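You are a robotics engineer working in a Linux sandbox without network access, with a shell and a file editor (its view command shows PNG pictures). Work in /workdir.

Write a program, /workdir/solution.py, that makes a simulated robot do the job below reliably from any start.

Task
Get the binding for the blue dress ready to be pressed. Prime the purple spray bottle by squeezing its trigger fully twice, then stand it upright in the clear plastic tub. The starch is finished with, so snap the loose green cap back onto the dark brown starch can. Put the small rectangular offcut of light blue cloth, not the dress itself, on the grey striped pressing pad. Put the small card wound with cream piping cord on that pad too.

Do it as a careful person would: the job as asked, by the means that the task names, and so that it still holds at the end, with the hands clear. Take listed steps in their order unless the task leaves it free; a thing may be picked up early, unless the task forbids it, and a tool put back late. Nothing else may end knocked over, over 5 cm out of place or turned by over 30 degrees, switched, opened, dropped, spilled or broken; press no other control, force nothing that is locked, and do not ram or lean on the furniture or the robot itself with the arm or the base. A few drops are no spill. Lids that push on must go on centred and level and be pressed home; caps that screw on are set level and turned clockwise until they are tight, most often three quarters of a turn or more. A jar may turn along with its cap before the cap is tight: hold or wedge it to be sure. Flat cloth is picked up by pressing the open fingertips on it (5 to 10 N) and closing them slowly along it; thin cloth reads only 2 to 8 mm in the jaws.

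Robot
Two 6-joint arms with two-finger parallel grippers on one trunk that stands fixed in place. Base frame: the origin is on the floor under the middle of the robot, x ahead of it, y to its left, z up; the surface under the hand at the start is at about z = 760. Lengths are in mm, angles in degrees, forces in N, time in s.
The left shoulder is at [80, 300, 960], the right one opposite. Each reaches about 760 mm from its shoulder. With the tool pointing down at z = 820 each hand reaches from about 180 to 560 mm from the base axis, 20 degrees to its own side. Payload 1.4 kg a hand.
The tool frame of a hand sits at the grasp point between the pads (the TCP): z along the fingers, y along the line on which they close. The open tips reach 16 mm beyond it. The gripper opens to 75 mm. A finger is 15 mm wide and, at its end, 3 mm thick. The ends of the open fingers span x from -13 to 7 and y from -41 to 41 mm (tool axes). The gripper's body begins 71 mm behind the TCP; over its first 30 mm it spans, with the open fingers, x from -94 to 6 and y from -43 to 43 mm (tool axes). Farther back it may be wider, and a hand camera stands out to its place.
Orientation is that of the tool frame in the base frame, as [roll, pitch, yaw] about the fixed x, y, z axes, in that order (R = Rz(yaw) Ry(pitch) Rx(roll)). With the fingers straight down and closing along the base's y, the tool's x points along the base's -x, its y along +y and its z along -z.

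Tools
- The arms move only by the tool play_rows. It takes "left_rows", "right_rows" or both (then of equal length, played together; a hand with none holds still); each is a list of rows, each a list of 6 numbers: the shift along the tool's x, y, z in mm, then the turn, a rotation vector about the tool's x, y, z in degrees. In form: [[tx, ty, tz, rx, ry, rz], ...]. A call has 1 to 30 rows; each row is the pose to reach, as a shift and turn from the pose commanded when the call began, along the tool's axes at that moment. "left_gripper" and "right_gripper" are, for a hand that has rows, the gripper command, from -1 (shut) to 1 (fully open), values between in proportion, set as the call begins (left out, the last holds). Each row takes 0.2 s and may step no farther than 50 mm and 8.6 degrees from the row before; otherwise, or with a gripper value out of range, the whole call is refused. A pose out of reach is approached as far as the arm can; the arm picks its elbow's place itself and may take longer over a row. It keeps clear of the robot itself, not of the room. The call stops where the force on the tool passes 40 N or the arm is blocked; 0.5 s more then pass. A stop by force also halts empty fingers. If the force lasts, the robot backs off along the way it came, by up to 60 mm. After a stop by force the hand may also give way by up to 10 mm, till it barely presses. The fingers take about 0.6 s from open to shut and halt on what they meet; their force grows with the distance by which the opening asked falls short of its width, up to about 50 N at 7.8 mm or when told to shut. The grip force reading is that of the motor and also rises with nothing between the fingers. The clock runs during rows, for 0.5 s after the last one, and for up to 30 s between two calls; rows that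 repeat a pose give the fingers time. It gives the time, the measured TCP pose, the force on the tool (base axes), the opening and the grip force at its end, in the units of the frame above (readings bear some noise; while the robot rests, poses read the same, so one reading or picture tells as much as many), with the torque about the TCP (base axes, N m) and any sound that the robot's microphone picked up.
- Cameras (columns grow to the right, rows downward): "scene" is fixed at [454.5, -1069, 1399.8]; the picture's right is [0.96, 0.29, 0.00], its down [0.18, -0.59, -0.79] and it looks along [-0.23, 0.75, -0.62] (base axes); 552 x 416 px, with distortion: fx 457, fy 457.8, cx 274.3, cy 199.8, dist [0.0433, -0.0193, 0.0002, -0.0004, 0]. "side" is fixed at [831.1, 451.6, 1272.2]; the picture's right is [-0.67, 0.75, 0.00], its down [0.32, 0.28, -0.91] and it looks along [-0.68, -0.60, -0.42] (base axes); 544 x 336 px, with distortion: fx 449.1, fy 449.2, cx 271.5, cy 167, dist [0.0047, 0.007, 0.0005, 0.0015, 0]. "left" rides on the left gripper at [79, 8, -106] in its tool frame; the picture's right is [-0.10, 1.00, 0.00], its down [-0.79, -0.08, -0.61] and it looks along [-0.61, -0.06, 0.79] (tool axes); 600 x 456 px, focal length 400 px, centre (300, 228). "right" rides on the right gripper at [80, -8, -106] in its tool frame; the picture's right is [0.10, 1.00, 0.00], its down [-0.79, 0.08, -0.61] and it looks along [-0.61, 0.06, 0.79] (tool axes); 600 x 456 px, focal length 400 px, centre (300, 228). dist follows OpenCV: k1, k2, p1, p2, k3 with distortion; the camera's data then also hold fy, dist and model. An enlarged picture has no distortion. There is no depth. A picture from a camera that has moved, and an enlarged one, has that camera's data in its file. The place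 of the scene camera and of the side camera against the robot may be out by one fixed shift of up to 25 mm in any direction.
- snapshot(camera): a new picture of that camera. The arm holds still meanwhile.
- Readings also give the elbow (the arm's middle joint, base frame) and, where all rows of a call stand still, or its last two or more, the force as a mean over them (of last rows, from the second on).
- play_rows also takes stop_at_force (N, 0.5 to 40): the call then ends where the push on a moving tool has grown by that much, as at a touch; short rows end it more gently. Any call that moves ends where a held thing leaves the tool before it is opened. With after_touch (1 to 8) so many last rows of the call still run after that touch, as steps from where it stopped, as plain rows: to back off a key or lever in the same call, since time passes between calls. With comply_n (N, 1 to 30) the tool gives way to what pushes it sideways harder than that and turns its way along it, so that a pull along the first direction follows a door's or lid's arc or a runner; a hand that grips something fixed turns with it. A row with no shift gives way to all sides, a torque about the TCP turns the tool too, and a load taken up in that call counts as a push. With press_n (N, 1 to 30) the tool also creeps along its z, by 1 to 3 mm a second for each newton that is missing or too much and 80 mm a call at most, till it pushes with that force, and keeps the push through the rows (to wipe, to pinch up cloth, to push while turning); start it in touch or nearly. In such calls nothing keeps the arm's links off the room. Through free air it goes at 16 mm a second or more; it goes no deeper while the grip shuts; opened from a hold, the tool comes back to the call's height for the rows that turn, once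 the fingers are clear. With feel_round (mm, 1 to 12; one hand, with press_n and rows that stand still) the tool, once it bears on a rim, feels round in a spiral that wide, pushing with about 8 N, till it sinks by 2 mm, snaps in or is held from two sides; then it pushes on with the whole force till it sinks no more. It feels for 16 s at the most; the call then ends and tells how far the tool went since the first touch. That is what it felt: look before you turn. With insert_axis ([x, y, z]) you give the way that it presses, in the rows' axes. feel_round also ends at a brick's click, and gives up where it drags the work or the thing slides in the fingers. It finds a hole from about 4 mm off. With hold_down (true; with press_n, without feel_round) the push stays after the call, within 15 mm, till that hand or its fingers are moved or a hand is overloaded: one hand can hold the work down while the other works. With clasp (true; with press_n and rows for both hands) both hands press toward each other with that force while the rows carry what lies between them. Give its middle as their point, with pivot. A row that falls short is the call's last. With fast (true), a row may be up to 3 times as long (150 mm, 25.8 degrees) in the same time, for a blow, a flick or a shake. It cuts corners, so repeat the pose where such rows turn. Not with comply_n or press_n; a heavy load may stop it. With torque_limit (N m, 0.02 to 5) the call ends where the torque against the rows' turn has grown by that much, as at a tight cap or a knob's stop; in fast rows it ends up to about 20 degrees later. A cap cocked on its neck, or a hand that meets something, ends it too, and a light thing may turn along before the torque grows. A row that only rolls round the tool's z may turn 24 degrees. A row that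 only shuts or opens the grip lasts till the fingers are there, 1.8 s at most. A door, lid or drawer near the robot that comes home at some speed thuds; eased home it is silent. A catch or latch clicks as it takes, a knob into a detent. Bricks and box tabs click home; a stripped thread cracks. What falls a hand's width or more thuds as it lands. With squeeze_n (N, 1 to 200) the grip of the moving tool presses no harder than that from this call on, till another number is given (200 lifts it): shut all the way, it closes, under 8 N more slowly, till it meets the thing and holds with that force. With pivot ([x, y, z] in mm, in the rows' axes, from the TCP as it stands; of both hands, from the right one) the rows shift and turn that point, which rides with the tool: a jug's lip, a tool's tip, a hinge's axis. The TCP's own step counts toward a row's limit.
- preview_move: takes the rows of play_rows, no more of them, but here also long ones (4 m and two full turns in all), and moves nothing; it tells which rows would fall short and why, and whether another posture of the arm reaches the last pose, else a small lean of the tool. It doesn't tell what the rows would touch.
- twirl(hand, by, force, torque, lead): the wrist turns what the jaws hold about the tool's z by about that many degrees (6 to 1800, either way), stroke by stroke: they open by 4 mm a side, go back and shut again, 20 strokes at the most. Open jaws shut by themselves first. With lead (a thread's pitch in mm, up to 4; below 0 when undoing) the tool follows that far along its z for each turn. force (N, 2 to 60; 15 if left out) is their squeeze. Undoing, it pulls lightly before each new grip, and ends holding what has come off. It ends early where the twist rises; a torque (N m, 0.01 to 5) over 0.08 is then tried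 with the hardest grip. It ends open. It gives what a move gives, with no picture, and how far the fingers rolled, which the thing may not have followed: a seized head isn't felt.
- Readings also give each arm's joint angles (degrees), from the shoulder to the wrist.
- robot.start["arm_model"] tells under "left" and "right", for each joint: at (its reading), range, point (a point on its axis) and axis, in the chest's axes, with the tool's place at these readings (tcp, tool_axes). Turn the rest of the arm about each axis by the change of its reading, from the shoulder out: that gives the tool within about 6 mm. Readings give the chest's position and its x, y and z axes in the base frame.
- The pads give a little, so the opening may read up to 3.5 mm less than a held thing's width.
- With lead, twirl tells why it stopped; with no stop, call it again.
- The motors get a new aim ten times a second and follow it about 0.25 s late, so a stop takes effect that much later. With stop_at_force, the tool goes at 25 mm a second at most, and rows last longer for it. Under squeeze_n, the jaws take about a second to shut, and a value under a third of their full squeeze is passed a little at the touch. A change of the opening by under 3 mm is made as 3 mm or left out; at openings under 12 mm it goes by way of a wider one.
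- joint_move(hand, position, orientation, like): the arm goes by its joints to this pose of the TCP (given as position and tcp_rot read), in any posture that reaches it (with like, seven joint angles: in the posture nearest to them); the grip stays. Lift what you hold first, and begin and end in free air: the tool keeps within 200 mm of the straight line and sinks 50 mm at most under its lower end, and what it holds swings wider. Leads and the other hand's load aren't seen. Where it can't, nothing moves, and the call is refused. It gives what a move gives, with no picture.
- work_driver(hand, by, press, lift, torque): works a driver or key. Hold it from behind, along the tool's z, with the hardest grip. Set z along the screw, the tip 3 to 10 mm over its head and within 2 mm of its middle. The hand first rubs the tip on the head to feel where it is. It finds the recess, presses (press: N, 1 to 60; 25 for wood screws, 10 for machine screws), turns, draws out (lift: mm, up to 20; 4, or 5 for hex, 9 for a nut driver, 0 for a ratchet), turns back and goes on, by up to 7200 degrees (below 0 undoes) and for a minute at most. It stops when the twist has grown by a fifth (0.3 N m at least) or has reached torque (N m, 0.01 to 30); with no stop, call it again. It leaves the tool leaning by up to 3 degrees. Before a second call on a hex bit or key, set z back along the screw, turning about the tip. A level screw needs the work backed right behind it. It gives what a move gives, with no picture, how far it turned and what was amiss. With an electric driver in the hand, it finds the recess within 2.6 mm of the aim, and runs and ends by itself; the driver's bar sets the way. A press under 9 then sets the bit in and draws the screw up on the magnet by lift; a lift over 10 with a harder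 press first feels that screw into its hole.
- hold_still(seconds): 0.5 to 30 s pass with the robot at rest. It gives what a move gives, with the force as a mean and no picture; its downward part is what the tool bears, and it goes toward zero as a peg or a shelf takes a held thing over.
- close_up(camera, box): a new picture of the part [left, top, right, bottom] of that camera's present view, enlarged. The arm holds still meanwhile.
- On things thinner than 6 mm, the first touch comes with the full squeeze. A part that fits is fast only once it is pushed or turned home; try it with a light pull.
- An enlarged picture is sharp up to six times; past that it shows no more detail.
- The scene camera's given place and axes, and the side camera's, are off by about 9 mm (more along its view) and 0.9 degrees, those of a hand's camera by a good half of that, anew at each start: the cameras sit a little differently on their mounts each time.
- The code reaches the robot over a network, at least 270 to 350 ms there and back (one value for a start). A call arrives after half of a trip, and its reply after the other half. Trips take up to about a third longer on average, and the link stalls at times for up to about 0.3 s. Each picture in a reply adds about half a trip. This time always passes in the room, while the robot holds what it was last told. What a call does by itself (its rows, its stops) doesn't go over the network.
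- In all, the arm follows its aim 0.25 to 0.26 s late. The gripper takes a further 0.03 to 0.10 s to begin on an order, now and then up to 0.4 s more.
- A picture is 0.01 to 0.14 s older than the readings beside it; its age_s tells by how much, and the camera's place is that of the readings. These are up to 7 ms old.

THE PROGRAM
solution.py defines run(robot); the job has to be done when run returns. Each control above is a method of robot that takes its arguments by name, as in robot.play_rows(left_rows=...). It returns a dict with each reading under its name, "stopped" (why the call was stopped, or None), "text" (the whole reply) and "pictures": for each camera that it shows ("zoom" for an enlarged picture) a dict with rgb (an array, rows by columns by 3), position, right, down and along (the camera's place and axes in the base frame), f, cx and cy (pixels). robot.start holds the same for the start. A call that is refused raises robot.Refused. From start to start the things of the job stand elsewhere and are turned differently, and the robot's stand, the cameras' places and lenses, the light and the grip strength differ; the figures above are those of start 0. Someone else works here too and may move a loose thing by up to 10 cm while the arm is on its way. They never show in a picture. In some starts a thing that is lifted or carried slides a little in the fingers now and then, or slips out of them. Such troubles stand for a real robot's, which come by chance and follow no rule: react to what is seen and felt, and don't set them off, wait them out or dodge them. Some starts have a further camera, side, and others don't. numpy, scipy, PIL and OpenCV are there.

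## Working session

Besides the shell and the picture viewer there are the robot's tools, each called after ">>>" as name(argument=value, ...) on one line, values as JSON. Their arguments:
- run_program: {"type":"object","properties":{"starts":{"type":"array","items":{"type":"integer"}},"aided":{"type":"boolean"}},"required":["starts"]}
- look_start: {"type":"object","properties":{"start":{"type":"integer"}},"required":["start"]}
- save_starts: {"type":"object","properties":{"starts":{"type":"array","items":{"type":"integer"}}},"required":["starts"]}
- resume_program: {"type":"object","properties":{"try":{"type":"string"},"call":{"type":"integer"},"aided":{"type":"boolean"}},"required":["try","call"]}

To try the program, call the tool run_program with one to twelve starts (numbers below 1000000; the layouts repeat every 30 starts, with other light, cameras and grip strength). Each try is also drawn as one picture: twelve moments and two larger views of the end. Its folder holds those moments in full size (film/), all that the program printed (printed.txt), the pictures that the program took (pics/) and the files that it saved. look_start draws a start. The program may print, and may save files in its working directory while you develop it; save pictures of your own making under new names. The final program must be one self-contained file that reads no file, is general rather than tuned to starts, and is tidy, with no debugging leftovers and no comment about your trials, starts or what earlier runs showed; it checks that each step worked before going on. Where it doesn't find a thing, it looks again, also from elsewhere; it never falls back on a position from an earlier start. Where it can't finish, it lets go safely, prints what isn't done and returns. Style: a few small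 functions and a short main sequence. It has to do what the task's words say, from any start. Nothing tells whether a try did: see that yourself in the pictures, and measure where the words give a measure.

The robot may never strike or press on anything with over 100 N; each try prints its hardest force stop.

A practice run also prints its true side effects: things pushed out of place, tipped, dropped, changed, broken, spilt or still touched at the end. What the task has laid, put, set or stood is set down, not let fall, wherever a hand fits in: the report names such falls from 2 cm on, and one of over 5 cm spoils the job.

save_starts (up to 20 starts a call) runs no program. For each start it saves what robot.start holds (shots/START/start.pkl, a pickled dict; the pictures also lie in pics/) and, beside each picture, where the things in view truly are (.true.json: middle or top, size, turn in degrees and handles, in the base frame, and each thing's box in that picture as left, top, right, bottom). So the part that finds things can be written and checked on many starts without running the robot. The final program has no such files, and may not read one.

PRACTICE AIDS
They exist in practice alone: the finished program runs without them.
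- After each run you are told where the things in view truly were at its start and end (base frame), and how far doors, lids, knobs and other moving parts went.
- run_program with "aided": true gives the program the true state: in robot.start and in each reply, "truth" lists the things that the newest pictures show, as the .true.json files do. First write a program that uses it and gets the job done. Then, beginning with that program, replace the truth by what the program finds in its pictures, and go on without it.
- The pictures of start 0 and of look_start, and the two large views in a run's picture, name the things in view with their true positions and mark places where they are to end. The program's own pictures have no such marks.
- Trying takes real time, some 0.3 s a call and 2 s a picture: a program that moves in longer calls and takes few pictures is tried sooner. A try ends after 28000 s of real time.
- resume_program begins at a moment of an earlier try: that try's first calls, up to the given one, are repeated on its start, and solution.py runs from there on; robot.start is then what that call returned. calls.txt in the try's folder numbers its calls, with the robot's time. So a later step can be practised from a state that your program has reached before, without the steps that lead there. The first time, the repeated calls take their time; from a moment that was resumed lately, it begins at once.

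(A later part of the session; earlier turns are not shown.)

>>> run_program(starts=[250,251,252,253,254,255,270,271,272,273,274,275])

```text
start 250: the program ran to its end; ended at 481 s after 209 calls; force stops 0; side effects: none; picture: runs/038_start250/film.png
truly, at the start (base frame, mm): small spray bottle middle [439.0, 103.0, 861.0], turned 163.0 degrees; small spray bottle trigger middle [468.0, 95.0, 918.0], turned to -0.0 degrees (shut 0.0, open 20.0); notions tub top [410.0, 230.0, 764.0], turned -4.0 degrees; starch can middle [409.0, 16.0, 823.0], turned -53.0 degrees; blue offcut middle [605.0, -104.0, 761.0], its own corners [[518.0, -164.0, 761.0], [685.0, -159.0, 767.0], [691.0, -54.0, 760.0], [524.0, -57.0, 760.0]], 100% lying open; pressing pad top [483.0, -310.0, 781.0], turned 0.0 degrees; card of piping cord middle [495.0, -19.0, 775.0], turned 102.0 degrees; spray button middle [409.0, 16.0, 891.0], slid to -0.0 (shut 0.0, open 2.0); starch can cap middle [340.0, 90.0, 777.0], turned -90.0 degrees; notions tub middle [410.0, 230.0, 785.0], turned 0.0 degrees; pressing pad middle [483.0, -310.0, 772.0], turned 0.0 degrees
truly, at the end (base frame, mm): small spray bottle middle [423.0, 228.0, 865.0], turned -180.0 degrees; small spray bottle trigger middle [453.0, 228.0, 921.0], turned to -0.0 degrees (shut 0.0, open 20.0); notions tub top [410.0, 230.0, 763.0], turned -4.0 degrees; starch can middle [409.0, 16.0, 823.0], turned -53.0 degrees; blue offcut middle [516.0, -292.0, 785.0], its own corners [[427.0, -341.0, 794.0], [589.0, -343.0, 782.0], [596.0, -238.0, 780.0], [465.0, -258.0, 784.0]], 85% lying open; pressing pad top [483.0, -310.0, 781.0], turned 0.0 degrees; card of piping cord middle [374.0, -235.0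, 794.0], turned 110.0 degrees; notions tub middle [410.0, 230.0, 785.0], turned 0.0 degrees; spray button middle [409.0, 16.0, 891.0], slid to -0.0 (shut 0.0, open 2.0); starch can cap middle [409.0, 16.0, 884.0], turned -74.0 degrees; pressing pad middle [483.0, -310.0, 772.0], turned 0.0 degrees; marker pen middle [350.0, 550.0, 769.0], turned -90.0 degrees
truly, parts that move: small spray bottle trigger turns from 0 (shut) to 20 (open) degrees: -0 at the start, -0 to 20 on the way, -0 at the end; spray button slides from 0 (shut) to 2 (open) mm: -0 at the start, -0 to -0 on the way, -0 at the end; bobbin cover slides from 0 (shut) to 38 (open) mm: 0 at the start, 0 to 0 on the way, 0 at the end; start button slides from 0 (shut) to 2 (open) mm: -0 at the start, -0 to -0 on the way, -0 at the end; reverse lever slides from 0 (shut) to 12 (open) mm: -0 at the start, -0 to -0 on the way, -0 at the end; stitch length dial turns from 0 (shut) to 180 (open) degrees: 0 at the start, 0 to 0 on the way, 0 at the end; presser foot lever turns from 0 (shut) to 20 (open) degrees: 15.3 at the start, 15.3 to 15.3 on the way, 15.3 at the end
All done.

start 251: the program ran to its end; ended at 441 s after 197 calls; force stops 0; side effects: none; picture: runs/038_start251/film.png
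truly, at the start (base frame, mm): small spray bottle middle [530.0, 55.0, 861.0], turned 86.0 degrees; small spray bottle trigger middle [528.0, 25.0, 918.0], turned to -0.0 degrees (shut 0.0, open 20.0); notions tub top [460.0, 280.0, 764.0], turned -4.0 degrees; starch can middle [357.0, -1.0, 823.0], turned 131.0 degrees; blue offcut middle [655.0, -54.0, 761.0], its own corners [[568.0, -114.0, 761.0], [735.0, -109.0, 767.0], [741.0, -4.0, 760.0], [574.0, -7.0, 760.0]], 100% lying open; pressing pad top [533.0, -260.0, 781.0], turned 0.0 degrees; card of piping cord middle [524.0, -58.0, 775.0], turned -86.0 degrees; spray button middle [357.0, -1.0, 891.0], slid to -0.0 (shut 0.0, open 2.0); starch can cap middle [390.0, 140.0, 777.0], turned -90.0 degrees; notions tub middle [460.0, 280.0, 785.0], turned 0.0 degrees; pressing pad middle [533.0, -260.0, 772.0], turned 0.0 degrees
truly, at the end (base frame, mm): small spray bottle middle [454.0, 276.0, 865.0], turned 0.0 degrees; small spray bottle trigger middle [425.0, 276.0, 921.0], turned to -0.0 degrees (shut 0.0, open 20.0); starch can middle [357.0, -1.0, 823.0], turned 131.0 degrees; blue offcut middle [578.0, -258.0, 787.0], its own corners [[519.0, -256.0, 782.0], [625.0, -288.0, 782.0], [662.0, -219.0, 781.0], [529.0, -237.0, 781.0]], 72% lying open; pressing pad top [533.0, -260.0, 781.0], turned 0.0 degrees; card of piping cord middle [461.0, -188.0, 794.0], turned -86.0 degrees; starch can cap middle [357.0, -1.0, 884.0], turned -134.0 degrees; notions tub middle [460.0, 280.0, 785.0], turned 0.0 degrees
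truly, parts that move: small spray bottle trigger turns from 0 (shut) to 20 (open) degrees: -0 at the start, -0 to 20 on the way, -0 at the end; spray button slides from 0 (shut) to 2 (open) mm: -0 at the start, -0 to -0 on the way, -0 at the end; top desk pedestal drawer slides from 0 (shut) to 455 (open) mm: 0 at the start, 0 to 0 on the way, 0 at the end; bobbin cover slides from 0 (shut) to 38 (open) mm: 0 at the start, 0 to 0 on the way, 0 at the end; middle desk pedestal drawer slides from 0 (shut) to 455 (open) mm: 0 at the start, 0 to 0 on the way, 0 at the end; start button slides from 0 (shut) to 2 (open) mm: -0 at the start, -0 to -0 on the way, -0 at the end; reverse lever slides from 0 (shut) to 12 (open) mm: -0 at the start, -0 to -0 on the way, -0 at the end; stitch pattern dial turns from 0 (shut) to 90 (open) degrees: 0 at the start, 0 to 0 on the way, 0 at the end
All done.

start 252: the program ran to its end; ended at 488 s after 213 calls; force stops 0; side effects: none; picture: runs/038_start252/film.png
truly, at the start (base frame, mm): small spray bottle middle [468.0, 119.0, 861.0], turned -22.0 degrees; small spray bottle trigger middle [441.0, 130.0, 918.0], turned to -0.0 degrees (shut 0.0, open 20.0); notions tub top [410.0, 230.0, 764.0], turned -4.0 degrees; starch can middle [367.0, -119.0, 823.0], turned 11.0 degrees; blue offcut middle [605.0, -104.0, 761.0], its own corners [[518.0, -164.0, 761.0], [685.0, -159.0, 767.0], [691.0, -54.0, 760.0], [524.0, -57.0, 760.0]], 100% lying open; pressing pad top [483.0, -310.0, 781.0], turned 0.0 degrees; card of piping cord middle [473.0, -36.0, 775.0], turned 14.0 degrees; spray button middle [367.0, -119.0, 891.0], slid to -0.0 (shut 0.0, open 2.0); marker pen middle [350.0, 550.0, 769.0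], turned -90.0 degrees; starch can cap middle [340.0, 90.0, 777.0], turned -90.0 degrees; pressing pad middle [483.0, -310.0, 772.0], turned 0.0 degrees; notions tub middle [410.0, 230.0, 785.0], turned 0.0 degrees; purple clip jaw middle [350.0, 748.0, 772.0], turned to -0.0 degrees (shut 0.0, open 32.0); fabric clip middle [350.0, 747.0, 764.0], turned -90.0 degrees
truly, at the end (base frame, mm): small spray bottle middle [403.0, 227.0, 865.0], turned 0.0 degrees; small spray bottle trigger middle [373.0, 227.0, 921.0], turned to -0.0 degrees (shut 0.0, open 20.0); starch can middle [367.0, -119.0, 823.0], turned 11.0 degrees; blue offcut middle [501.0, -298.0, 784.0], its own corners [[410.0, -347.0, 782.0], [576.0, -350.0, 788.0], [586.0, -259.0, 782.0], [459.0, -275.0, 783.0]], 94% lying open; pressing pad top [483.0, -310.0, 781.0], turned 0.0 degrees; card of piping cord middle [370.0, -234.0, 794.0], turned -13.0 degrees; starch can cap middle [367.0, -119.0, 884.0], turned -135.0 degrees; notions tub middle [410.0, 230.0, 785.0], turned 0.0 degrees; pressing pad middle [483.0, -310.0, 772.0], turned 0.0 degrees; marker pen middle [350.0, 550.0, 769.0], turned -90.0 degrees
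truly, parts that move: small spray bottle trigger turns from 0 (shut) to 20 (open) degrees: -0 at the start, -0 to 20 on the way, -0 at the end; spray button slides from 0 (shut) to 2 (open) mm: -0 at the start, -0 to -0 on the way, -0 at the end; purple clip jaw turns from 0 (shut) to 32 (open) degrees: -0 at the start, -0 to -0 on the way, -0 at the end; bobbin cover slides from 0 (shut) to 38 (open) mm: 0 at the start, 0 to 0 on the way, 0 at the end; start button slides from 0 (shut) to 2 (open) mm: -0 at the start, -0 to -0 on the way, -0 at the end; reverse lever slides from 0 (shut) to 12 (open) mm: -0 at the start, -0 to -0 on the way, -0 at the end; presser foot lever turns from 0 (shut) to 20 (open) degrees: 15.3 at the start, 15.3 to 15.3 on the way, 15.3 at the end; stitch pattern dial turns from 0 (shut) to 90 (open) degrees: 0 at the start, 0 to 0 on the way, 0 at the end
Trouble: the bottle slipped out of the fingers.
All done.

start 253: the program ran to its end; ended at 496 s after 207 calls; force stops 0; side effects: none; picture: runs/038_start253/film.png
truly, at the start (base frame, mm): small spray bottle middle [477.0, -59.0, 861.0], turned 91.0 degrees; small spray bottle trigger middle [478.0, -89.0, 918.0], turned to -0.0 degrees (shut 0.0, open 20.0); notions tub top [460.0, 180.0, 764.0], turned -4.0 degrees; starch can middle [391.0, -41.0, 823.0], turned 152.0 degrees; blue offcut middle [655.0, -154.0, 761.0], its own corners [[568.0, -214.0, 761.0], [735.0, -209.0, 767.0], [741.0, -104.0, 760.0], [574.0, -107.0, 760.0]], 100% lying open; pressing pad top [533.0, -360.0, 781.0], turned 0.0 degrees; card of piping cord middle [389.0, -147.0, 775.0], turned -72.0 degrees; spray button middle [391.0, -41.0, 891.0], slid to -0.0 (shut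 0.0, open 2.0); starch can cap middle [390.0, 40.0, 777.0], turned -90.0 degrees; notions tub middle [460.0, 180.0, 785.0], turned 0.0 degrees; pressing pad middle [533.0, -360.0, 772.0], turned 0.0 degrees
truly, at the end (base frame, mm): small spray bottle middle [453.0, 177.0, 865.0], turned 0.0 degrees; small spray bottle trigger middle [423.0, 177.0, 921.0], turned to -0.0 degrees (shut 0.0, open 20.0); notions tub top [460.0, 180.0, 763.0], turned -4.0 degrees; starch can middle [391.0, -40.0, 823.0], turned 152.0 degrees; blue offcut middle [564.0, -350.0, 789.0], its own corners [[485.0, -400.0, 804.0], [630.0, -386.0, 793.0], [631.0, -294.0, 780.0], [522.0, -330.0, 781.0]], 75% lying open; pressing pad top [533.0, -360.0, 781.0], turned 0.0 degrees; card of piping cord middle [460.0, -290.0, 795.0], turned -100.0 degrees; spray button middle [391.0, -40.0, 891.0], slid to -0.0 (shut 0.0, open 2.0); starch can cap middle [391.0, -40.0, 884.0], turned -88.0 degrees; notions tub middle [460.0, 180.0, 785.0], turned 0.0 degrees; marker pen middle [400.0, 500.0, 769.0], turned -90.0 degrees; pressing pad middle [533.0, -360.0, 772.0], turned 0.0 degrees
truly, parts that move: small spray bottle trigger turns from 0 (shut) to 20 (open) degrees: -0 at the start, -0 to 20 on the way, -0 at the end; spray button slides from 0 (shut) to 2 (open) mm: -0 at the start, -0 to -0 on the way, -0 at the end; stitch length dial turns from 0 (shut) to 180 (open) degrees: 0 at the start, 0 to 0 on the way, 0 at the end
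All done.

start 254: the program ran to its end; ended at 473 s after 207 calls; force stops 0; side effects: none; picture: runs/038_start254/film.png
truly, at the start (base frame, mm): small spray bottle middle [489.0, 164.0, 861.0], turned 8.0 degrees; small spray bottle trigger middle [459.0, 160.0, 918.0], turned to -0.0 degrees (shut 0.0, open 20.0); notions tub top [460.0, 280.0, 764.0], turned -4.0 degrees; starch can middle [379.0, 53.0, 823.0], turned 131.0 degrees; blue offcut middle [655.0, -54.0, 761.0], its own corners [[568.0, -113.0, 761.0], [735.0, -109.0, 767.0], [741.0, -4.0, 760.0], [574.0, -7.0, 760.0]], 100% lying open; pressing pad top [533.0, -260.0, 781.0], turned 0.0 degrees; card of piping cord middle [476.0, 55.0, 775.0], turned -148.0 degrees; spray button middle [379.0, 53.0, 891.0], slid to -0.0 (shut 0.0, open 2.0); marker pen middle [400.0, 600.0, 769.0], turned -90.0 degrees; starch can cap middle [390.0, 140.0, 777.0], turned -90.0 degrees; notions tub middle [460.0, 280.0, 785.0], turned 0.0 degrees; pressing pad middle [533.0, -260.0, 772.0], turned 0.0 degrees
truly, at the end (base frame, mm): small spray bottle middle [453.0, 278.0, 865.0], turned 0.0 degrees; small spray bottle trigger middle [423.0, 278.0, 921.0], turned to -0.0 degrees (shut 0.0, open 20.0); notions tub top [460.0, 280.0, 763.0], turned -4.0 degrees; starch can middle [379.0, 53.0, 823.0], turned 131.0 degrees; blue offcut middle [570.0, -267.0, 787.0], its own corners [[511.0, -302.0, 785.0], [615.0, -320.0, 783.0], [655.0, -236.0, 792.0], [499.0, -216.0, 781.0]], 80% lying open; pressing pad top [533.0, -260.0, 781.0], turned 0.0 degrees; card of piping cord middle [427.0, -182.0, 794.0], turned -141.0 degrees; spray button middle [379.0, 53.0, 891.0], slid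 to -0.0 (shut 0.0, open 2.0); starch can cap middle [379.0, 53.0, 884.0], turned -135.0 degrees; notions tub middle [460.0, 280.0, 785.0], turned 0.0 degrees; pressing pad middle [533.0, -260.0, 772.0], turned 0.0 degrees
truly, parts that move: small spray bottle trigger turns from 0 (shut) to 20 (open) degrees: -0 at the start, -0 to 20 on the way, -0 at the end; spray button slides from 0 (shut) to 2 (open) mm: -0 at the start, -0 to -0 on the way, -0 at the end; top desk pedestal drawer slides from 0 (shut) to 455 (open) mm: 0 at the start, 0 to 0 on the way, 0 at the end; bobbin cover slides from 0 (shut) to 38 (open) mm: 0 at the start, 0 to 0 on the way, 0 at the end; middle desk pedestal drawer slides from 0 (shut) to 455 (open) mm: 0 at the start, 0 to 0 on the way, 0 at the end; stitch length dial turns from 0 (shut) to 180 (open) degrees: 0 at the start, 0 to 0 on the way, 0 at the end; power switch slides from 0 (shut) to 14 (open) mm: -0 at the start, -0 to -0 on the way, -0 at the end
All done.

start 255: the program ran to its end; ended at 430 s after 179 calls; force stops 0; side effects: none; picture: runs/038_start255/film.png
truly, at the start (base frame, mm): small spray bottle middle [441.0, 177.0, 861.0], turned -177.0 degrees; small spray bottle trigger middle [471.0, 179.0, 918.0], turned to -0.0 degrees (shut 0.0, open 20.0); notions tub top [410.0, 280.0, 764.0], turned -4.0 degrees; starch can middle [387.0, 38.0, 823.0], turned 128.0 degrees; blue offcut middle [604.0, -52.0, 762.0], its own corners [[515.0, -109.0, 761.0], [682.0, -109.0, 767.0], [690.0, -5.0, 760.0], [532.0, -8.0, 782.0]], 100% lying open; pressing pad top [483.0, -260.0, 781.0], turned 0.0 degrees; card of piping cord middle [498.0, -34.0, 775.0], turned -110.0 degrees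; spray button middle [387.0, 38.0, 891.0], slid to -0.0 (shut 0.0, open 2.0); marker pen middle [350.0, 600.0, 769.0], turned -90.0 degrees; starch can cap middle [340.0, 140.0, 777.0], turned -90.0 degrees; notions tub middle [410.0, 280.0, 785.0], turned 0.0 degrees; pressing pad middle [483.0, -260.0, 772.0], turned 0.0 degrees
truly, at the end (base frame, mm): small spray bottle middle [422.0, 277.0, 865.0], turned -180.0 degrees; small spray bottle trigger middle [452.0, 277.0, 921.0], turned to -0.0 degrees (shut 0.0, open 20.0); starch can middle [387.0, 38.0, 823.0], turned 128.0 degrees; blue offcut middle [509.0, -257.0, 788.0], its own corners [[450.0, -250.0, 781.0], [561.0, -300.0, 783.0], [599.0, -250.0, 781.0], [479.0, -219.0, 781.0]], 73% lying open; pressing pad top [483.0, -260.0, 781.0], turned 0.0 degrees; card of piping cord middle [375.0, -186.0, 794.0], turned -110.0 degrees; notions tub middle [410.0, 280.0, 785.0], turned 0.0 degrees; spray button middle [387.0, 38.0, 891.0], slid to -0.0 (shut 0.0, open 2.0); starch can cap middle [387.0, 38.0, 884.0], turned -86.0 degrees; pressing pad middle [483.0, -260.0, 772.0], turned 0.0 degrees; marker pen middle [350.0, 600.0, 769.0], turned -90.0 degrees
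truly, parts that move: small spray bottle trigger turns from 0 (shut) to 20 (open) degrees: -0 at the start, -0 to 20 on the way, -0 at the end; spray button slides from 0 (shut) to 2 (open) mm: -0 at the start, -0 to -0 on the way, -0 at the end; bobbin cover slides from 0 (shut) to 38 (open) mm: 0 at the start, 0 to 0 on the way, 0 at the end; start button slides from 0 (shut) to 2 (open) mm: -0 at the start, -0 to -0 on the way, -0 at the end; reverse lever slides from 0 (shut) to 12 (open) mm: -0 at the start, -0 to -0 on the way, -0 at the end; stitch pattern dial turns from 0 (shut) to 90 (open) degrees: 0 at the start, 0 to 0 on the way, 0 at the end; stitch length dial turns from 0 (shut) to 180 (open) degrees: 0 at the start, 0 to 0 on the way, 0 at the end
All done.

start 270: the program ran to its end; ended at 387 s after 163 calls; force stops 0; side effects: none; picture: runs/038_start270/film.png
truly, at the start (base frame, mm): small spray bottle middle [378.0, -247.0, 861.0], turned 22.0 degrees; small spray bottle trigger middle [350.0, -258.0, 918.0], turned to -0.0 degrees (shut 0.0, open 20.0); notions tub top [453.0, -127.0, 764.0], turned -49.0 degrees; starch can middle [223.0, -211.0, 823.0], turned 21.0 degrees; blue offcut middle [355.0, -501.0, 761.0], its own corners [[250.0, -482.0, 761.0], [372.0, -597.0, 767.0], [451.0, -527.0, 760.0], [330.0, -411.0, 760.0]], 100% lying open; pressing pad top [122.0, -560.0, 781.0], turned -45.0 degrees; card of piping cord middle [250.0, -399.0, 775.0], turned 129.0 degrees; spray button middle [223.0, -211.0, 891.0], slid to -0.0 (shut 0.0, open 2.0); starch can cap middle [304.0, -177.0, 777.0], turned -135.0 degrees; notions tub middle [453.0, -127.0, 785.0], turned -45.0 degrees; pressing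 pad middle [122.0, -560.0, 772.0], turned -45.0 degrees; marker pen middle [636.0, 141.0, 769.0], turned -135.0 degrees
truly, at the end (base frame, mm): small spray bottle middle [437.0, -127.0, 865.0], turned -16.0 degrees; small spray bottle trigger middle [408.0, -119.0, 921.0], turned to -0.0 degrees (shut 0.0, open 20.0); notions tub top [453.0, -127.0, 763.0], turned -49.0 degrees; starch can middle [224.0, -211.0, 823.0], turned 21.0 degrees; blue offcut middle [138.0, -570.0, 786.0], its own corners [[41.0, -532.0, 784.0], [145.0, -608.0, 783.0], [226.0, -608.0, 782.0], [124.0, -539.0, 783.0]], 85% lying open; pressing pad top [122.0, -560.0, 782.0], turned -45.0 degrees; card of piping cord middle [-14.0, -533.0, 797.0], turned 129.0 degrees; spray button middle [224.0, -211.0, 891.0], slid to -0.0 (shut 0.0, open 2.0); starch can cap middle [224.0, -211.0, 884.0], turned -91.0 degrees; pressing pad middle [122.0, -560.0, 773.0], turned -45.0 degrees; notions tub middle [453.0, -127.0, 785.0], turned -45.0 degrees
truly, parts that move: small spray bottle trigger turns from 0 (shut) to 20 (open) degrees: -0 at the start, -0 to 20 on the way, -0 at the end; spray button slides from 0 (shut) to 2 (open) mm: -0 at the start, -0 to -0 on the way, -0 at the end; needle slides from 0 (shut) to 29 (open) mm: 2.7 at the start, 2.7 to 2.7 on the way, 2.7 at the end
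All done.

start 271: the program ran to its end; ended at 422 s after 174 calls; force stops 0; side effects: none; picture: runs/038_start271/film.png
truly, at the start (base frame, mm): small spray bottle middle [435.0, 185.0, 861.0], turned -178.0 degrees; small spray bottle trigger middle [465.0, 186.0, 918.0], turned to -0.0 degrees (shut 0.0, open 20.0); notions tub top [410.0, 280.0, 764.0], turned -4.0 degrees; starch can middle [337.0, 21.0, 823.0], turned 2.0 degrees; blue offcut middle [605.0, -54.0, 761.0], its own corners [[518.0, -114.0, 761.0], [685.0, -109.0, 767.0], [691.0, -4.0, 760.0], [524.0, -7.0, 760.0]], 100% lying open; pressing pad top [483.0, -260.0, 781.0], turned 0.0 degrees; card of piping cord middle [441.0, 55.0, 775.0], turned 168.0 degrees; spray button middle [337.0, 21.0, 891.0], slid to -0.0 (shut 0.0, open 2.0); marker pen middle [350.0, 600.0, 769.0], turned -90.0 degrees; starch can cap middle [340.0, 140.0, 777.0], turned -90.0 degrees; notions tub middle [410.0, 280.0, 785.0], turned 0.0 degrees; pressing pad middle [483.0, -260.0, 772.0], turned 0.0 degrees; purple clip jaw middle [350.0, 798.0, 772.0], turned to -0.0 degrees (shut 0.0, open 32.0)
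truly, at the end (base frame, mm): small spray bottle middle [421.0, 278.0, 865.0], turned 180.0 degrees; small spray bottle trigger middle [451.0, 278.0, 921.0], turned to -0.0 degrees (shut 0.0, open 20.0); notions tub top [410.0, 280.0, 763.0], turned -4.0 degrees; starch can middle [337.0, 21.0, 823.0], turned 2.0 degrees; blue offcut middle [518.0, -258.0, 787.0], its own corners [[430.0, -282.0, 789.0], [550.0, -287.0, 782.0], [601.0, -220.0, 781.0], [489.0, -222.0, 781.0]], 67% lying open; pressing pad top [483.0, -260.0, 781.0], turned 0.0 degrees; card of piping cord middle [410.0, -183.0, 794.0], turned 169.0 degrees; spray button middle [337.0, 21.0, 891.0], slid to -0.0 (shut 0.0, open 2.0); starch can cap middle [337.0, 21.0, 884.0], turned -150.0 degrees; notions tub middle [410.0, 280.0, 785.0], turned 0.0 degrees; pressing pad middle [483.0, -260.0, 772.0], turned 0.0 degrees; marker pen middle [350.0, 600.0, 769.0], turned -90.0 degrees
truly, parts that move: small spray bottle trigger turns from 0 (shut) to 20 (open) degrees: -0 at the start, -0 to 20 on the way, -0 at the end; spray button slides from 0 (shut) to 2 (open) mm: -0 at the start, -0 to -0 on the way, -0 at the end; purple clip jaw turns from 0 (shut) to 32 (open) degrees: -0 at the start, -0 to -0 on the way, -0 at the end; top desk pedestal drawer slides from 0 (shut) to 455 (open) mm: 0 at the start, 0 to 0 on the way, 0 at the end; bobbin cover slides from 0 (shut) to 38 (open) mm: 0 at the start, 0 to 0 on the way, 0 at the end; start button slides from 0 (shut) to 2 (open) mm: -0 at the start, -0 to -0 on the way, -0 at the end; middle desk pedestal drawer slides from 0 (shut) to 455 (open) mm: 0 at the start, 0 to 0 on the way, 0 at the end; reverse lever slides from 0 (shut) to 12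 (open) mm: -0 at the start, -0 to -0 on the way, -0 at the end
All done.

start 272: the program ran to its end; ended at 1838 s after 568 calls; force stops 0; side effects: starch can/cap tipped; linen spray tipped; starch can/cap on the floor; linen spray was dropped, not set down; picture: runs/038_start272/film.png
truly, at the start (base frame, mm): small spray bottle middle [512.0, 42.0, 861.0], turned -124.0 degrees; small spray bottle trigger middle [529.0, 66.0, 918.0], turned to -0.0 degrees (shut 0.0, open 20.0); notions tub top [460.0, 230.0, 764.0], turned -4.0 degrees; starch can middle [398.0, 1.0, 823.0], turned 113.0 degrees; blue offcut middle [655.0, -104.0, 761.0], its own corners [[568.0, -164.0, 761.0], [735.0, -159.0, 767.0], [741.0, -54.0, 760.0], [574.0, -57.0, 760.0]], 100% lying open; pressing pad top [533.0, -310.0, 781.0], turned 0.0 degrees; card of piping cord middle [447.0, -89.0, 775.0], turned -95.0 degrees; spray button middle [398.0, 1.0, 891.0], slid to -0.0 (shut 0.0, open 2.0); starch can cap middle [390.0, 90.0, 777.0], turned -90.0 degrees; notions tub middle [460.0, 230.0, 785.0], turned 0.0 degrees; pressing pad middle [533.0, -310.0, 772.0], turned 0.0 degrees
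truly, at the end (base frame, mm): small spray bottle middle [512.0, 11.0, 780.0], turned -132.0 degrees; small spray bottle trigger middle [574.0, -5.0, 775.0], turned to -0.0 degrees (shut 0.0, open 20.0); notions tub top [454.0, 263.0, 764.0], turned 1.0 degrees; starch can middle [397.0, 0.0, 823.0], turned 113.0 degrees; blue offcut middle [568.0, -299.0, 785.0], its own corners [[478.0, -346.0, 790.0], [615.0, -325.0, 782.0], [651.0, -253.0, 780.0], [523.0, -254.0, 780.0]], 89% lying open; pressing pad top [533.0, -310.0, 781.0], turned 0.0 degrees; card of piping cord middle [460.0, -237.0, 794.0], turned -96.0 degrees; notions tub middle [454.0, 263.0, 785.0], turned 5.0 degrees; spray button middle [397.0, 0.0, 891.0], slid to -0.0 (shut 0.0, open 2.0); pressing pad middle [533.0, -310.0, 772.0], turned 0.0 degrees
truly, parts that move: small spray bottle trigger turns from 0 (shut) to 20 (open) degrees: -0 at the start, -0 to 20 on the way, -0 at the end; spray button slides from 0 (shut) to 2 (open) mm: -0 at the start, -0 to -0 on the way, -0 at the end; top desk pedestal drawer slides from 0 (shut) to 455 (open) mm: 0 at the start, 0 to 0 on the way, 0 at the end; bobbin cover slides from 0 (shut) to 38 (open) mm: 0 at the start, 0 to 0 on the way, 0 at the end; middle desk pedestal drawer slides from 0 (shut) to 455 (open) mm: 0 at the start, 0 to 0 on the way, 0 at the end; stitch length dial turns from 0 (shut) to 180 (open) degrees: 0 at the start, 0 to 0 on the way, 0 at the end
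Trouble: the bottle was not found.
Trouble: the bottle was not found.
Trouble: the bottle was not found.
Trouble: the bottle was not found.
Trouble: the bottle was not found.
Trouble: the bottle was not found.
Trouble: the bottle was not found.
Trouble: the bottle was not found.
Trouble: the bottle was not found.
Trouble: the bottle was not found.
Trouble: the cap was not found.
Trouble: the cap was not found.
Trouble: the cap was not found.
Trouble: the cap was not found.
Trouble: the cap was not found.
Not done: priming the spray bottle; standing the spray bottle in the tub; capping the starch can.

start 273: the program ran to its end; ended at 437 s after 192 calls; force stops 0; side effects: none; picture: runs/038_start273/film.png
truly, at the start (base frame, mm): small spray bottle middle [395.0, 80.0, 861.0], turned -165.0 degrees; small spray bottle trigger middle [424.0, 88.0, 918.0], turned to -0.0 degrees (shut 0.0, open 20.0); notions tub top [360.0, 230.0, 764.0], turned -4.0 degrees; starch can middle [264.0, -100.0, 823.0], turned -30.0 degrees; blue offcut middle [555.0, -104.0, 761.0], its own corners [[468.0, -164.0, 761.0], [635.0, -159.0, 767.0], [641.0, -54.0, 760.0], [474.0, -57.0, 760.0]], 100% lying open; pressing pad top [433.0, -310.0, 781.0], turned 0.0 degrees; card of piping cord middle [424.0, -101.0, 775.0], turned -110.0 degrees; spray button middle [264.0, -100.0, 891.0], slid to -0.0 (shut 0.0, open 2.0); marker pen middle [300.0, 550.0, 769.0], turned -90.0 degrees; pressing pad middle [433.0, -310.0, 772.0], turned 0.0 degrees; notions tub middle [360.0, 230.0, 785.0], turned 0.0 degrees; starch can cap middle [290.0, 90.0, 777.0], turned -90.0 degrees; sewing pin middle [510.0, 715.0, 761.0], turned 78.0 degrees
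truly, at the end (base frame, mm): small spray bottle middle [372.0, 227.0, 865.0], turned 179.0 degrees; small spray bottle trigger middle [402.0, 227.0, 921.0], turned to -0.0 degrees (shut 0.0, open 20.0); starch can middle [264.0, -100.0, 823.0], turned -30.0 degrees; blue offcut middle [466.0, -303.0, 789.0], its own corners [[378.0, -312.0, 782.0], [522.0, -337.0, 788.0], [553.0, -271.0, 781.0], [420.0, -262.0, 781.0]], 71% lying open; pressing pad top [433.0, -310.0, 781.0], turned 0.0 degrees; card of piping cord middle [360.0, -237.0, 794.0], turned -109.0 degrees; starch can cap middle [264.0, -100.0, 884.0], turned -75.0 degrees; notions tub middle [360.0, 230.0, 785.0], turned 0.0 degrees; pressing pad middle [433.0, -310.0, 772.0], turned 0.0 degrees; marker pen middle [300.0, 550.0, 769.0], turned -90.0 degrees
truly, parts that move: small spray bottle trigger turns from 0 (shut) to 20 (open) degrees: -0 at the start, -0 to 20 on the way, -0 at the end; spray button slides from 0 (shut) to 2 (open) mm: -0 at the start, -0 to -0 on the way, -0 at the end
All done.

start 274: the program ran to its end; ended at 438 s after 191 calls; force stops 0; side effects: none; picture: runs/038_start274/film.png
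truly, at the start (base frame, mm): small spray bottle middle [427.0, 38.0, 861.0], turned -36.0 degrees; small spray bottle trigger middle [402.0, 56.0, 918.0], turned to -0.0 degrees (shut 0.0, open 20.0); notions tub top [360.0, 230.0, 764.0], turned -4.0 degrees; starch can middle [262.0, -78.0, 823.0], turned -158.0 degrees; blue offcut middle [555.0, -104.0, 761.0], its own corners [[468.0, -164.0, 761.0], [635.0, -159.0, 767.0], [641.0, -54.0, 760.0], [474.0, -57.0, 760.0]], 100% lying open; pressing pad top [433.0, -310.0, 781.0], turned 0.0 degrees; card of piping cord middle [428.0, -68.0, 775.0], turned 110.0 degrees; spray button middle [262.0, -78.0, 891.0], slid to -0.0 (shut 0.0, open 2.0); marker pen middle [300.0, 550.0, 769.0], turned -90.0 degrees; pressing pad middle [433.0, -310.0, 772.0], turned 0.0 degrees; starch can cap middle [290.0, 90.0, 777.0], turned -90.0 degrees; notions tub middle [360.0, 230.0, 785.0], turned 0.0 degrees; purple clip jaw middle [300.0, 748.0, 772.0], turned to -0.0 degrees (shut 0.0, open 32.0); fabric clip middle [300.0, 747.0, 764.0], turned -90.0 degrees
truly, at the end (base frame, mm): small spray bottle middle [353.0, 226.0, 865.0], turned 0.0 degrees; small spray bottle trigger middle [323.0, 227.0, 921.0], turned to -0.0 degrees (shut 0.0, open 20.0); notions tub top [360.0, 230.0, 763.0], turned -4.0 degrees; starch can middle [262.0, -78.0, 823.0], turned -158.0 degrees; blue offcut middle [464.0, -284.0, 785.0], its own corners [[374.0, -328.0, 783.0], [540.0, -324.0, 786.0], [525.0, -260.0, 781.0], [433.0, -300.0, 785.0]], 71% lying open; pressing pad top [433.0, -310.0, 781.0], turned 0.0 degrees; card of piping cord middle [325.0, -238.0, 794.0], turned 110.0 degrees; starch can cap middle [262.0, -78.0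, 884.0], turned -90.0 degrees; notions tub middle [360.0, 230.0, 785.0], turned 0.0 degrees; pressing pad middle [433.0, -310.0, 772.0], turned 0.0 degrees; marker pen middle [300.0, 550.0, 769.0], turned -90.0 degrees
truly, parts that move: small spray bottle trigger turns from 0 (shut) to 20 (open) degrees: -0 at the start, -0 to 20 on the way, -0 at the end; spray button slides from 0 (shut) to 2 (open) mm: -0 at the start, -0 to -0 on the way, -0 at the end; purple clip jaw turns from 0 (shut) to 32 (open) degrees: -0 at the start, -0 to -0 on the way, -0 at the end; bobbin cover slides from 0 (shut) to 38 (open) mm: 0 at the start, 0 to 0 on the way, 0 at the end; reverse lever slides from 0 (shut) to 12 (open) mm: -0 at the start, -0 to -0 on the way, -0 at the end; stitch pattern dial turns from 0 (shut) to 90 (open) degrees: 0 at the start, 0 to 0 on the way, 0 at the end; stitch length dial turns from 0 (shut) to 180 (open) degrees: 0 at the start, 0 to 0 on the way, 0 at the end
All done.

start 275: the program ran to its end; ended at 465 s after 200 calls; force stops 0; side effects: none; picture: runs/038_start275/film.png
truly, at the start (base frame, mm): small spray bottle middle [496.0, 36.0, 861.0], turned -109.0 degrees; small spray bottle trigger middle [506.0, 64.0, 918.0], turned to -0.0 degrees (shut 0.0, open 20.0); notions tub top [410.0, 180.0, 764.0], turned -4.0 degrees; starch can middle [333.0, -41.0, 823.0], turned 111.0 degrees; blue offcut middle [605.0, -154.0, 761.0], its own corners [[518.0, -214.0, 761.0], [685.0, -209.0, 767.0], [691.0, -104.0, 760.0], [524.0, -107.0, 760.0]], 100% lying open; pressing pad top [483.0, -360.0, 781.0], turned 0.0 degrees; card of piping cord middle [482.0, -161.0, 775.0], turned -10.0 degrees;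 spray button middle [333.0, -41.0, 891.0], slid to -0.0 (shut 0.0, open 2.0); marker pen middle [350.0, 500.0, 769.0], turned -90.0 degrees; starch can cap middle [340.0, 40.0, 777.0], turned -90.0 degrees; purple clip jaw middle [350.0, 698.0, 772.0], turned to -0.0 degrees (shut 0.0, open 32.0); pressing pad middle [483.0, -360.0, 772.0], turned 0.0 degrees; fabric clip middle [350.0, 697.0, 764.0], turned -90.0 degrees; notions tub middle [410.0, 180.0, 785.0], turned 0.0 degrees; sewing pin middle [570.0, 510.0, 761.0], turned -108.0 degrees
truly, at the end (base frame, mm): small spray bottle middle [423.0, 174.0, 865.0], turned -180.0 degrees; small spray bottle trigger middle [453.0, 175.0, 921.0], turned to -0.0 degrees (shut 0.0, open 20.0); notions tub top [410.0, 180.0, 763.0], turned -4.0 degrees; starch can middle [333.0, -41.0, 823.0], turned 111.0 degrees; blue offcut middle [507.0, -353.0, 788.0], its own corners [[432.0, -374.0, 782.0], [569.0, -402.0, 787.0], [585.0, -305.0, 780.0], [466.0, -336.0, 781.0]], 76% lying open; pressing pad top [483.0, -360.0, 781.0], turned 0.0 degrees; card of piping cord middle [370.0, -285.0, 794.0], turned -9.0 degrees; spray button middle [333.0, -41.0, 891.0], slid to -0.0 (shut 0.0, open 2.0); starch can cap middle [333.0, -41.0, 884.0], turned -75.0 degrees; notions tub middle [410.0, 180.0, 785.0], turned 0.0 degrees; marker pen middle [350.0, 500.0, 769.0], turned -90.0 degrees; pressing pad middle [483.0, -360.0, 772.0], turned 0.0 degrees
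truly, parts that move: small spray bottle trigger turns from 0 (shut) to 20 (open) degrees: -0 at the start, -0 to 20 on the way, -0 at the end; spray button slides from 0 (shut) to 2 (open) mm: -0 at the start, -0 to -0 on the way, -0 at the end; purple clip jaw turns from 0 (shut) to 32 (open) degrees: -0 at the start, -0 to -0 on the way, -0 at the end; top desk pedestal drawer slides from 0 (shut) to 455 (open) mm: 0 at the start, 0 to 0 on the way, 0 at the end; bobbin cover slides from 0 (shut) to 38 (open) mm: 0 at the start, 0 to 0 on the way, 0 at the end; stitch length dial turns from 0 (shut) to 180 (open) degrees: 0 at the start, 0 to 0 on the way, 0 at the end
All done.
```

```bash
cd /workdir; ls runs/038_start272 runs/038_start272/film runs/038_start272/pics | head -150; cat runs/038_start272/printed.txt; wc -l solution.py dev/src/*.py
```

```text
runs/038_start272:
calls.txt
film
film.png
pics
printed.txt
solution.py

runs/038_start272/film:
00_0s.png
01_41s.png
02_117s.png
03_166s.png
04_278s.png
05_405s.png
06_653s.png
07_912s.png
08_1125s.png
09_1317s.png
10_1627s.png
11_1838s.png

runs/038_start272/pics:
000_left.json
000_left.png
000_right.json
000_right.png
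000_scene.json
000_scene.png
000_side.json
000_side.png
006_left.json
006_left.png
010_left.json
010_left.png
013_left.json
013_left.png
015_left.json
015_left.png
018_left.json
018_left.png
020_left.json
020_left.png
027_right.json
027_right.png
029_right.json
029_right.png
032_right.json
032_right.png
034_right.json
034_right.png
037_right.json
037_right.png
039_right.json
039_right.png
043_right.json
043_right.png
047_right.json
047_right.png
054_right.json
054_right.png
062_right.json
062_right.png
068_right.json
068_right.png
074_left.json
074_left.png
077_left.json
077_left.png
085_left.json
085_left.png
092_left.json
092_left.png
102_left.json
102_left.png
105_left.json
105_left.png
109_left.json
109_left.png
111_left.json
111_left.png
114_left.json
114_left.png
119_right.json
119_right.png
123_left.json
123_left.png
125_left.json
125_left.png
128_left.json
128_left.png
132_right.json
132_right.png
136_left.json
136_left.png
139_left.json
139_left.png
141_left.json
141_left.png
143_left.json
143_left.png
147_left.json
147_left.png
149_left.json
149_left.png
151_left.json
151_left.png
155_right.json
155_right.png
159_left.json
159_left.png
161_left.json
161_left.png
163_left.json
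163_left.png
167_right.json
167_right.png
171_left.json
171_left.png
173_left.json
173_left.png
175_left.json
175_left.png
178_left.json
178_left.png
181_left.json
181_left.png
183_left.json
183_left.png
185_left.json
185_left.png
189_right.json
189_right.png
192_left.json
192_left.png
195_left.json
195_left.png
197_left.json
197_left.png
200_right.json
200_right.png
204_left.json
204_left.png
206_left.json
206_left.png
208_left.json
208_left.png
210_left.json
210_left.png
214_left.json
Trouble: the bottle was not found.
Trouble: the bottle was not found.
Trouble: the bottle was not found.
Trouble: the bottle was not found.
Trouble: the bottle was not found.
Trouble: the bottle was not found.
Trouble: the bottle was not found.
Trouble: the bottle was not found.
Trouble: the bottle was not found.
Trouble: the bottle was not found.
Trouble: the cap was not found.
Trouble: the cap was not found.
Trouble: the cap was not found.
Trouble: the cap was not found.
Trouble: the cap was not found.
Not done: priming the spray bottle; standing the spray bottle in the tub; capping the starch can.
  1685 solution.py
    90 dev/src/10_geom.py
    97 dev/src/20_shapes.py
    93 dev/src/30_kin.py
   180 dev/src/40_arm.py
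   127 dev/src/50_plan.py
   121 dev/src/60_view.py
    71 dev/src/70_calib.py
   228 dev/src/75_find.py
   103 dev/src/78_look.py
   243 dev/src/80_handle.py
    93 dev/src/90_bottle.py
    57 dev/src/92_cap.py
    99 dev/src/94_pad.py
    83 dev/src/99_main.py
  3370 total
```

View /workdir/runs/038_start272/film.png

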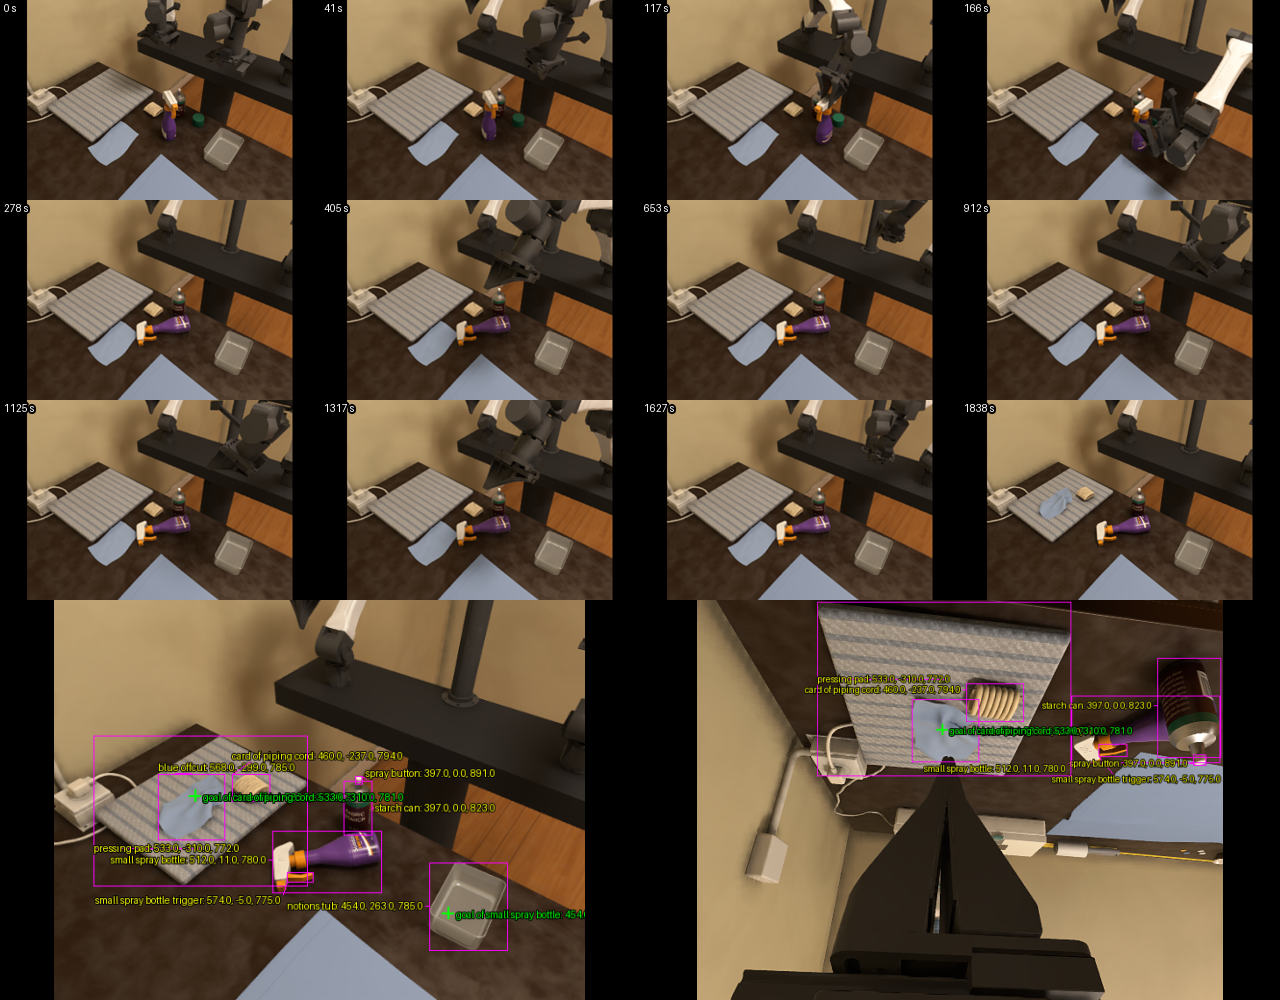

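```bash
cd /workdir; sed -n 60,125p runs/038_start272/calls.txt | cut -c1-260
```

```text
60 145.9 s snapshot
61 147.6 s play_rows
62 148.9 s play_rows
63 150.1 s play_rows
64 151.3 s play_rows
65 153.9 s play_rows
66 155.3 s play_rows
67 155.7 s snapshot
68 157.3 s play_rows
69 158.5 s play_rows
70 159.8 s play_rows
71 162.4 s play_rows
72 163.9 s play_rows
73 164.2 s snapshot
74 166.0 s play_rows
75 167.2 s play_rows
76 168.5 s play_rows
77 170.7 s play_rows
78 171.9 s play_rows
79 173.8 s play_rows
80 176.6 s play_rows
81 176.9 s snapshot
82 183.1 s play_rows
83 185.2 s play_rows
84 185.5 s snapshot
85 194.1 s play_rows
86 195.7 s play_rows
87 196.2 s snapshot
88 199.4 s play_rows
89 199.8 s snapshot
90 204.7 s play_rows
91 205.0 s snapshot
92 212.1 s play_rows
93 216.2 s play_rows
94 222.0 s play_rows
95 222.3 s snapshot
96 232.5 s play_rows
97 237.8 s play_rows
98 238.1 s snapshot
99 244.4 s play_rows
100 244.7 s snapshot
101 252.4 s play_rows
102 252.7 s snapshot
103 261.8 s play_rows
104 267.1 s play_rows
105 267.5 s snapshot
106 278.2 s play_rows
107 282.6 s play_rows
108 282.9 s snapshot
109 293.7 s play_rows
110 294.0 s snapshot
111 303.4 s play_rows
112 303.7 s snapshot
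113 306.2 s play_rows
114 306.5 s snapshot
115 315.9 s play_rows
116 317.6 s play_rows
117 317.9 s snapshot
118 320.7 s play_rows
119 321.0 s snapshot
120 325.6 s play_rows
121 325.9 s snapshot
122 332.7 s play_rows
123 338.4 s play_rows
124 338.7 s snapshot
125 349.1 s play_rows
```

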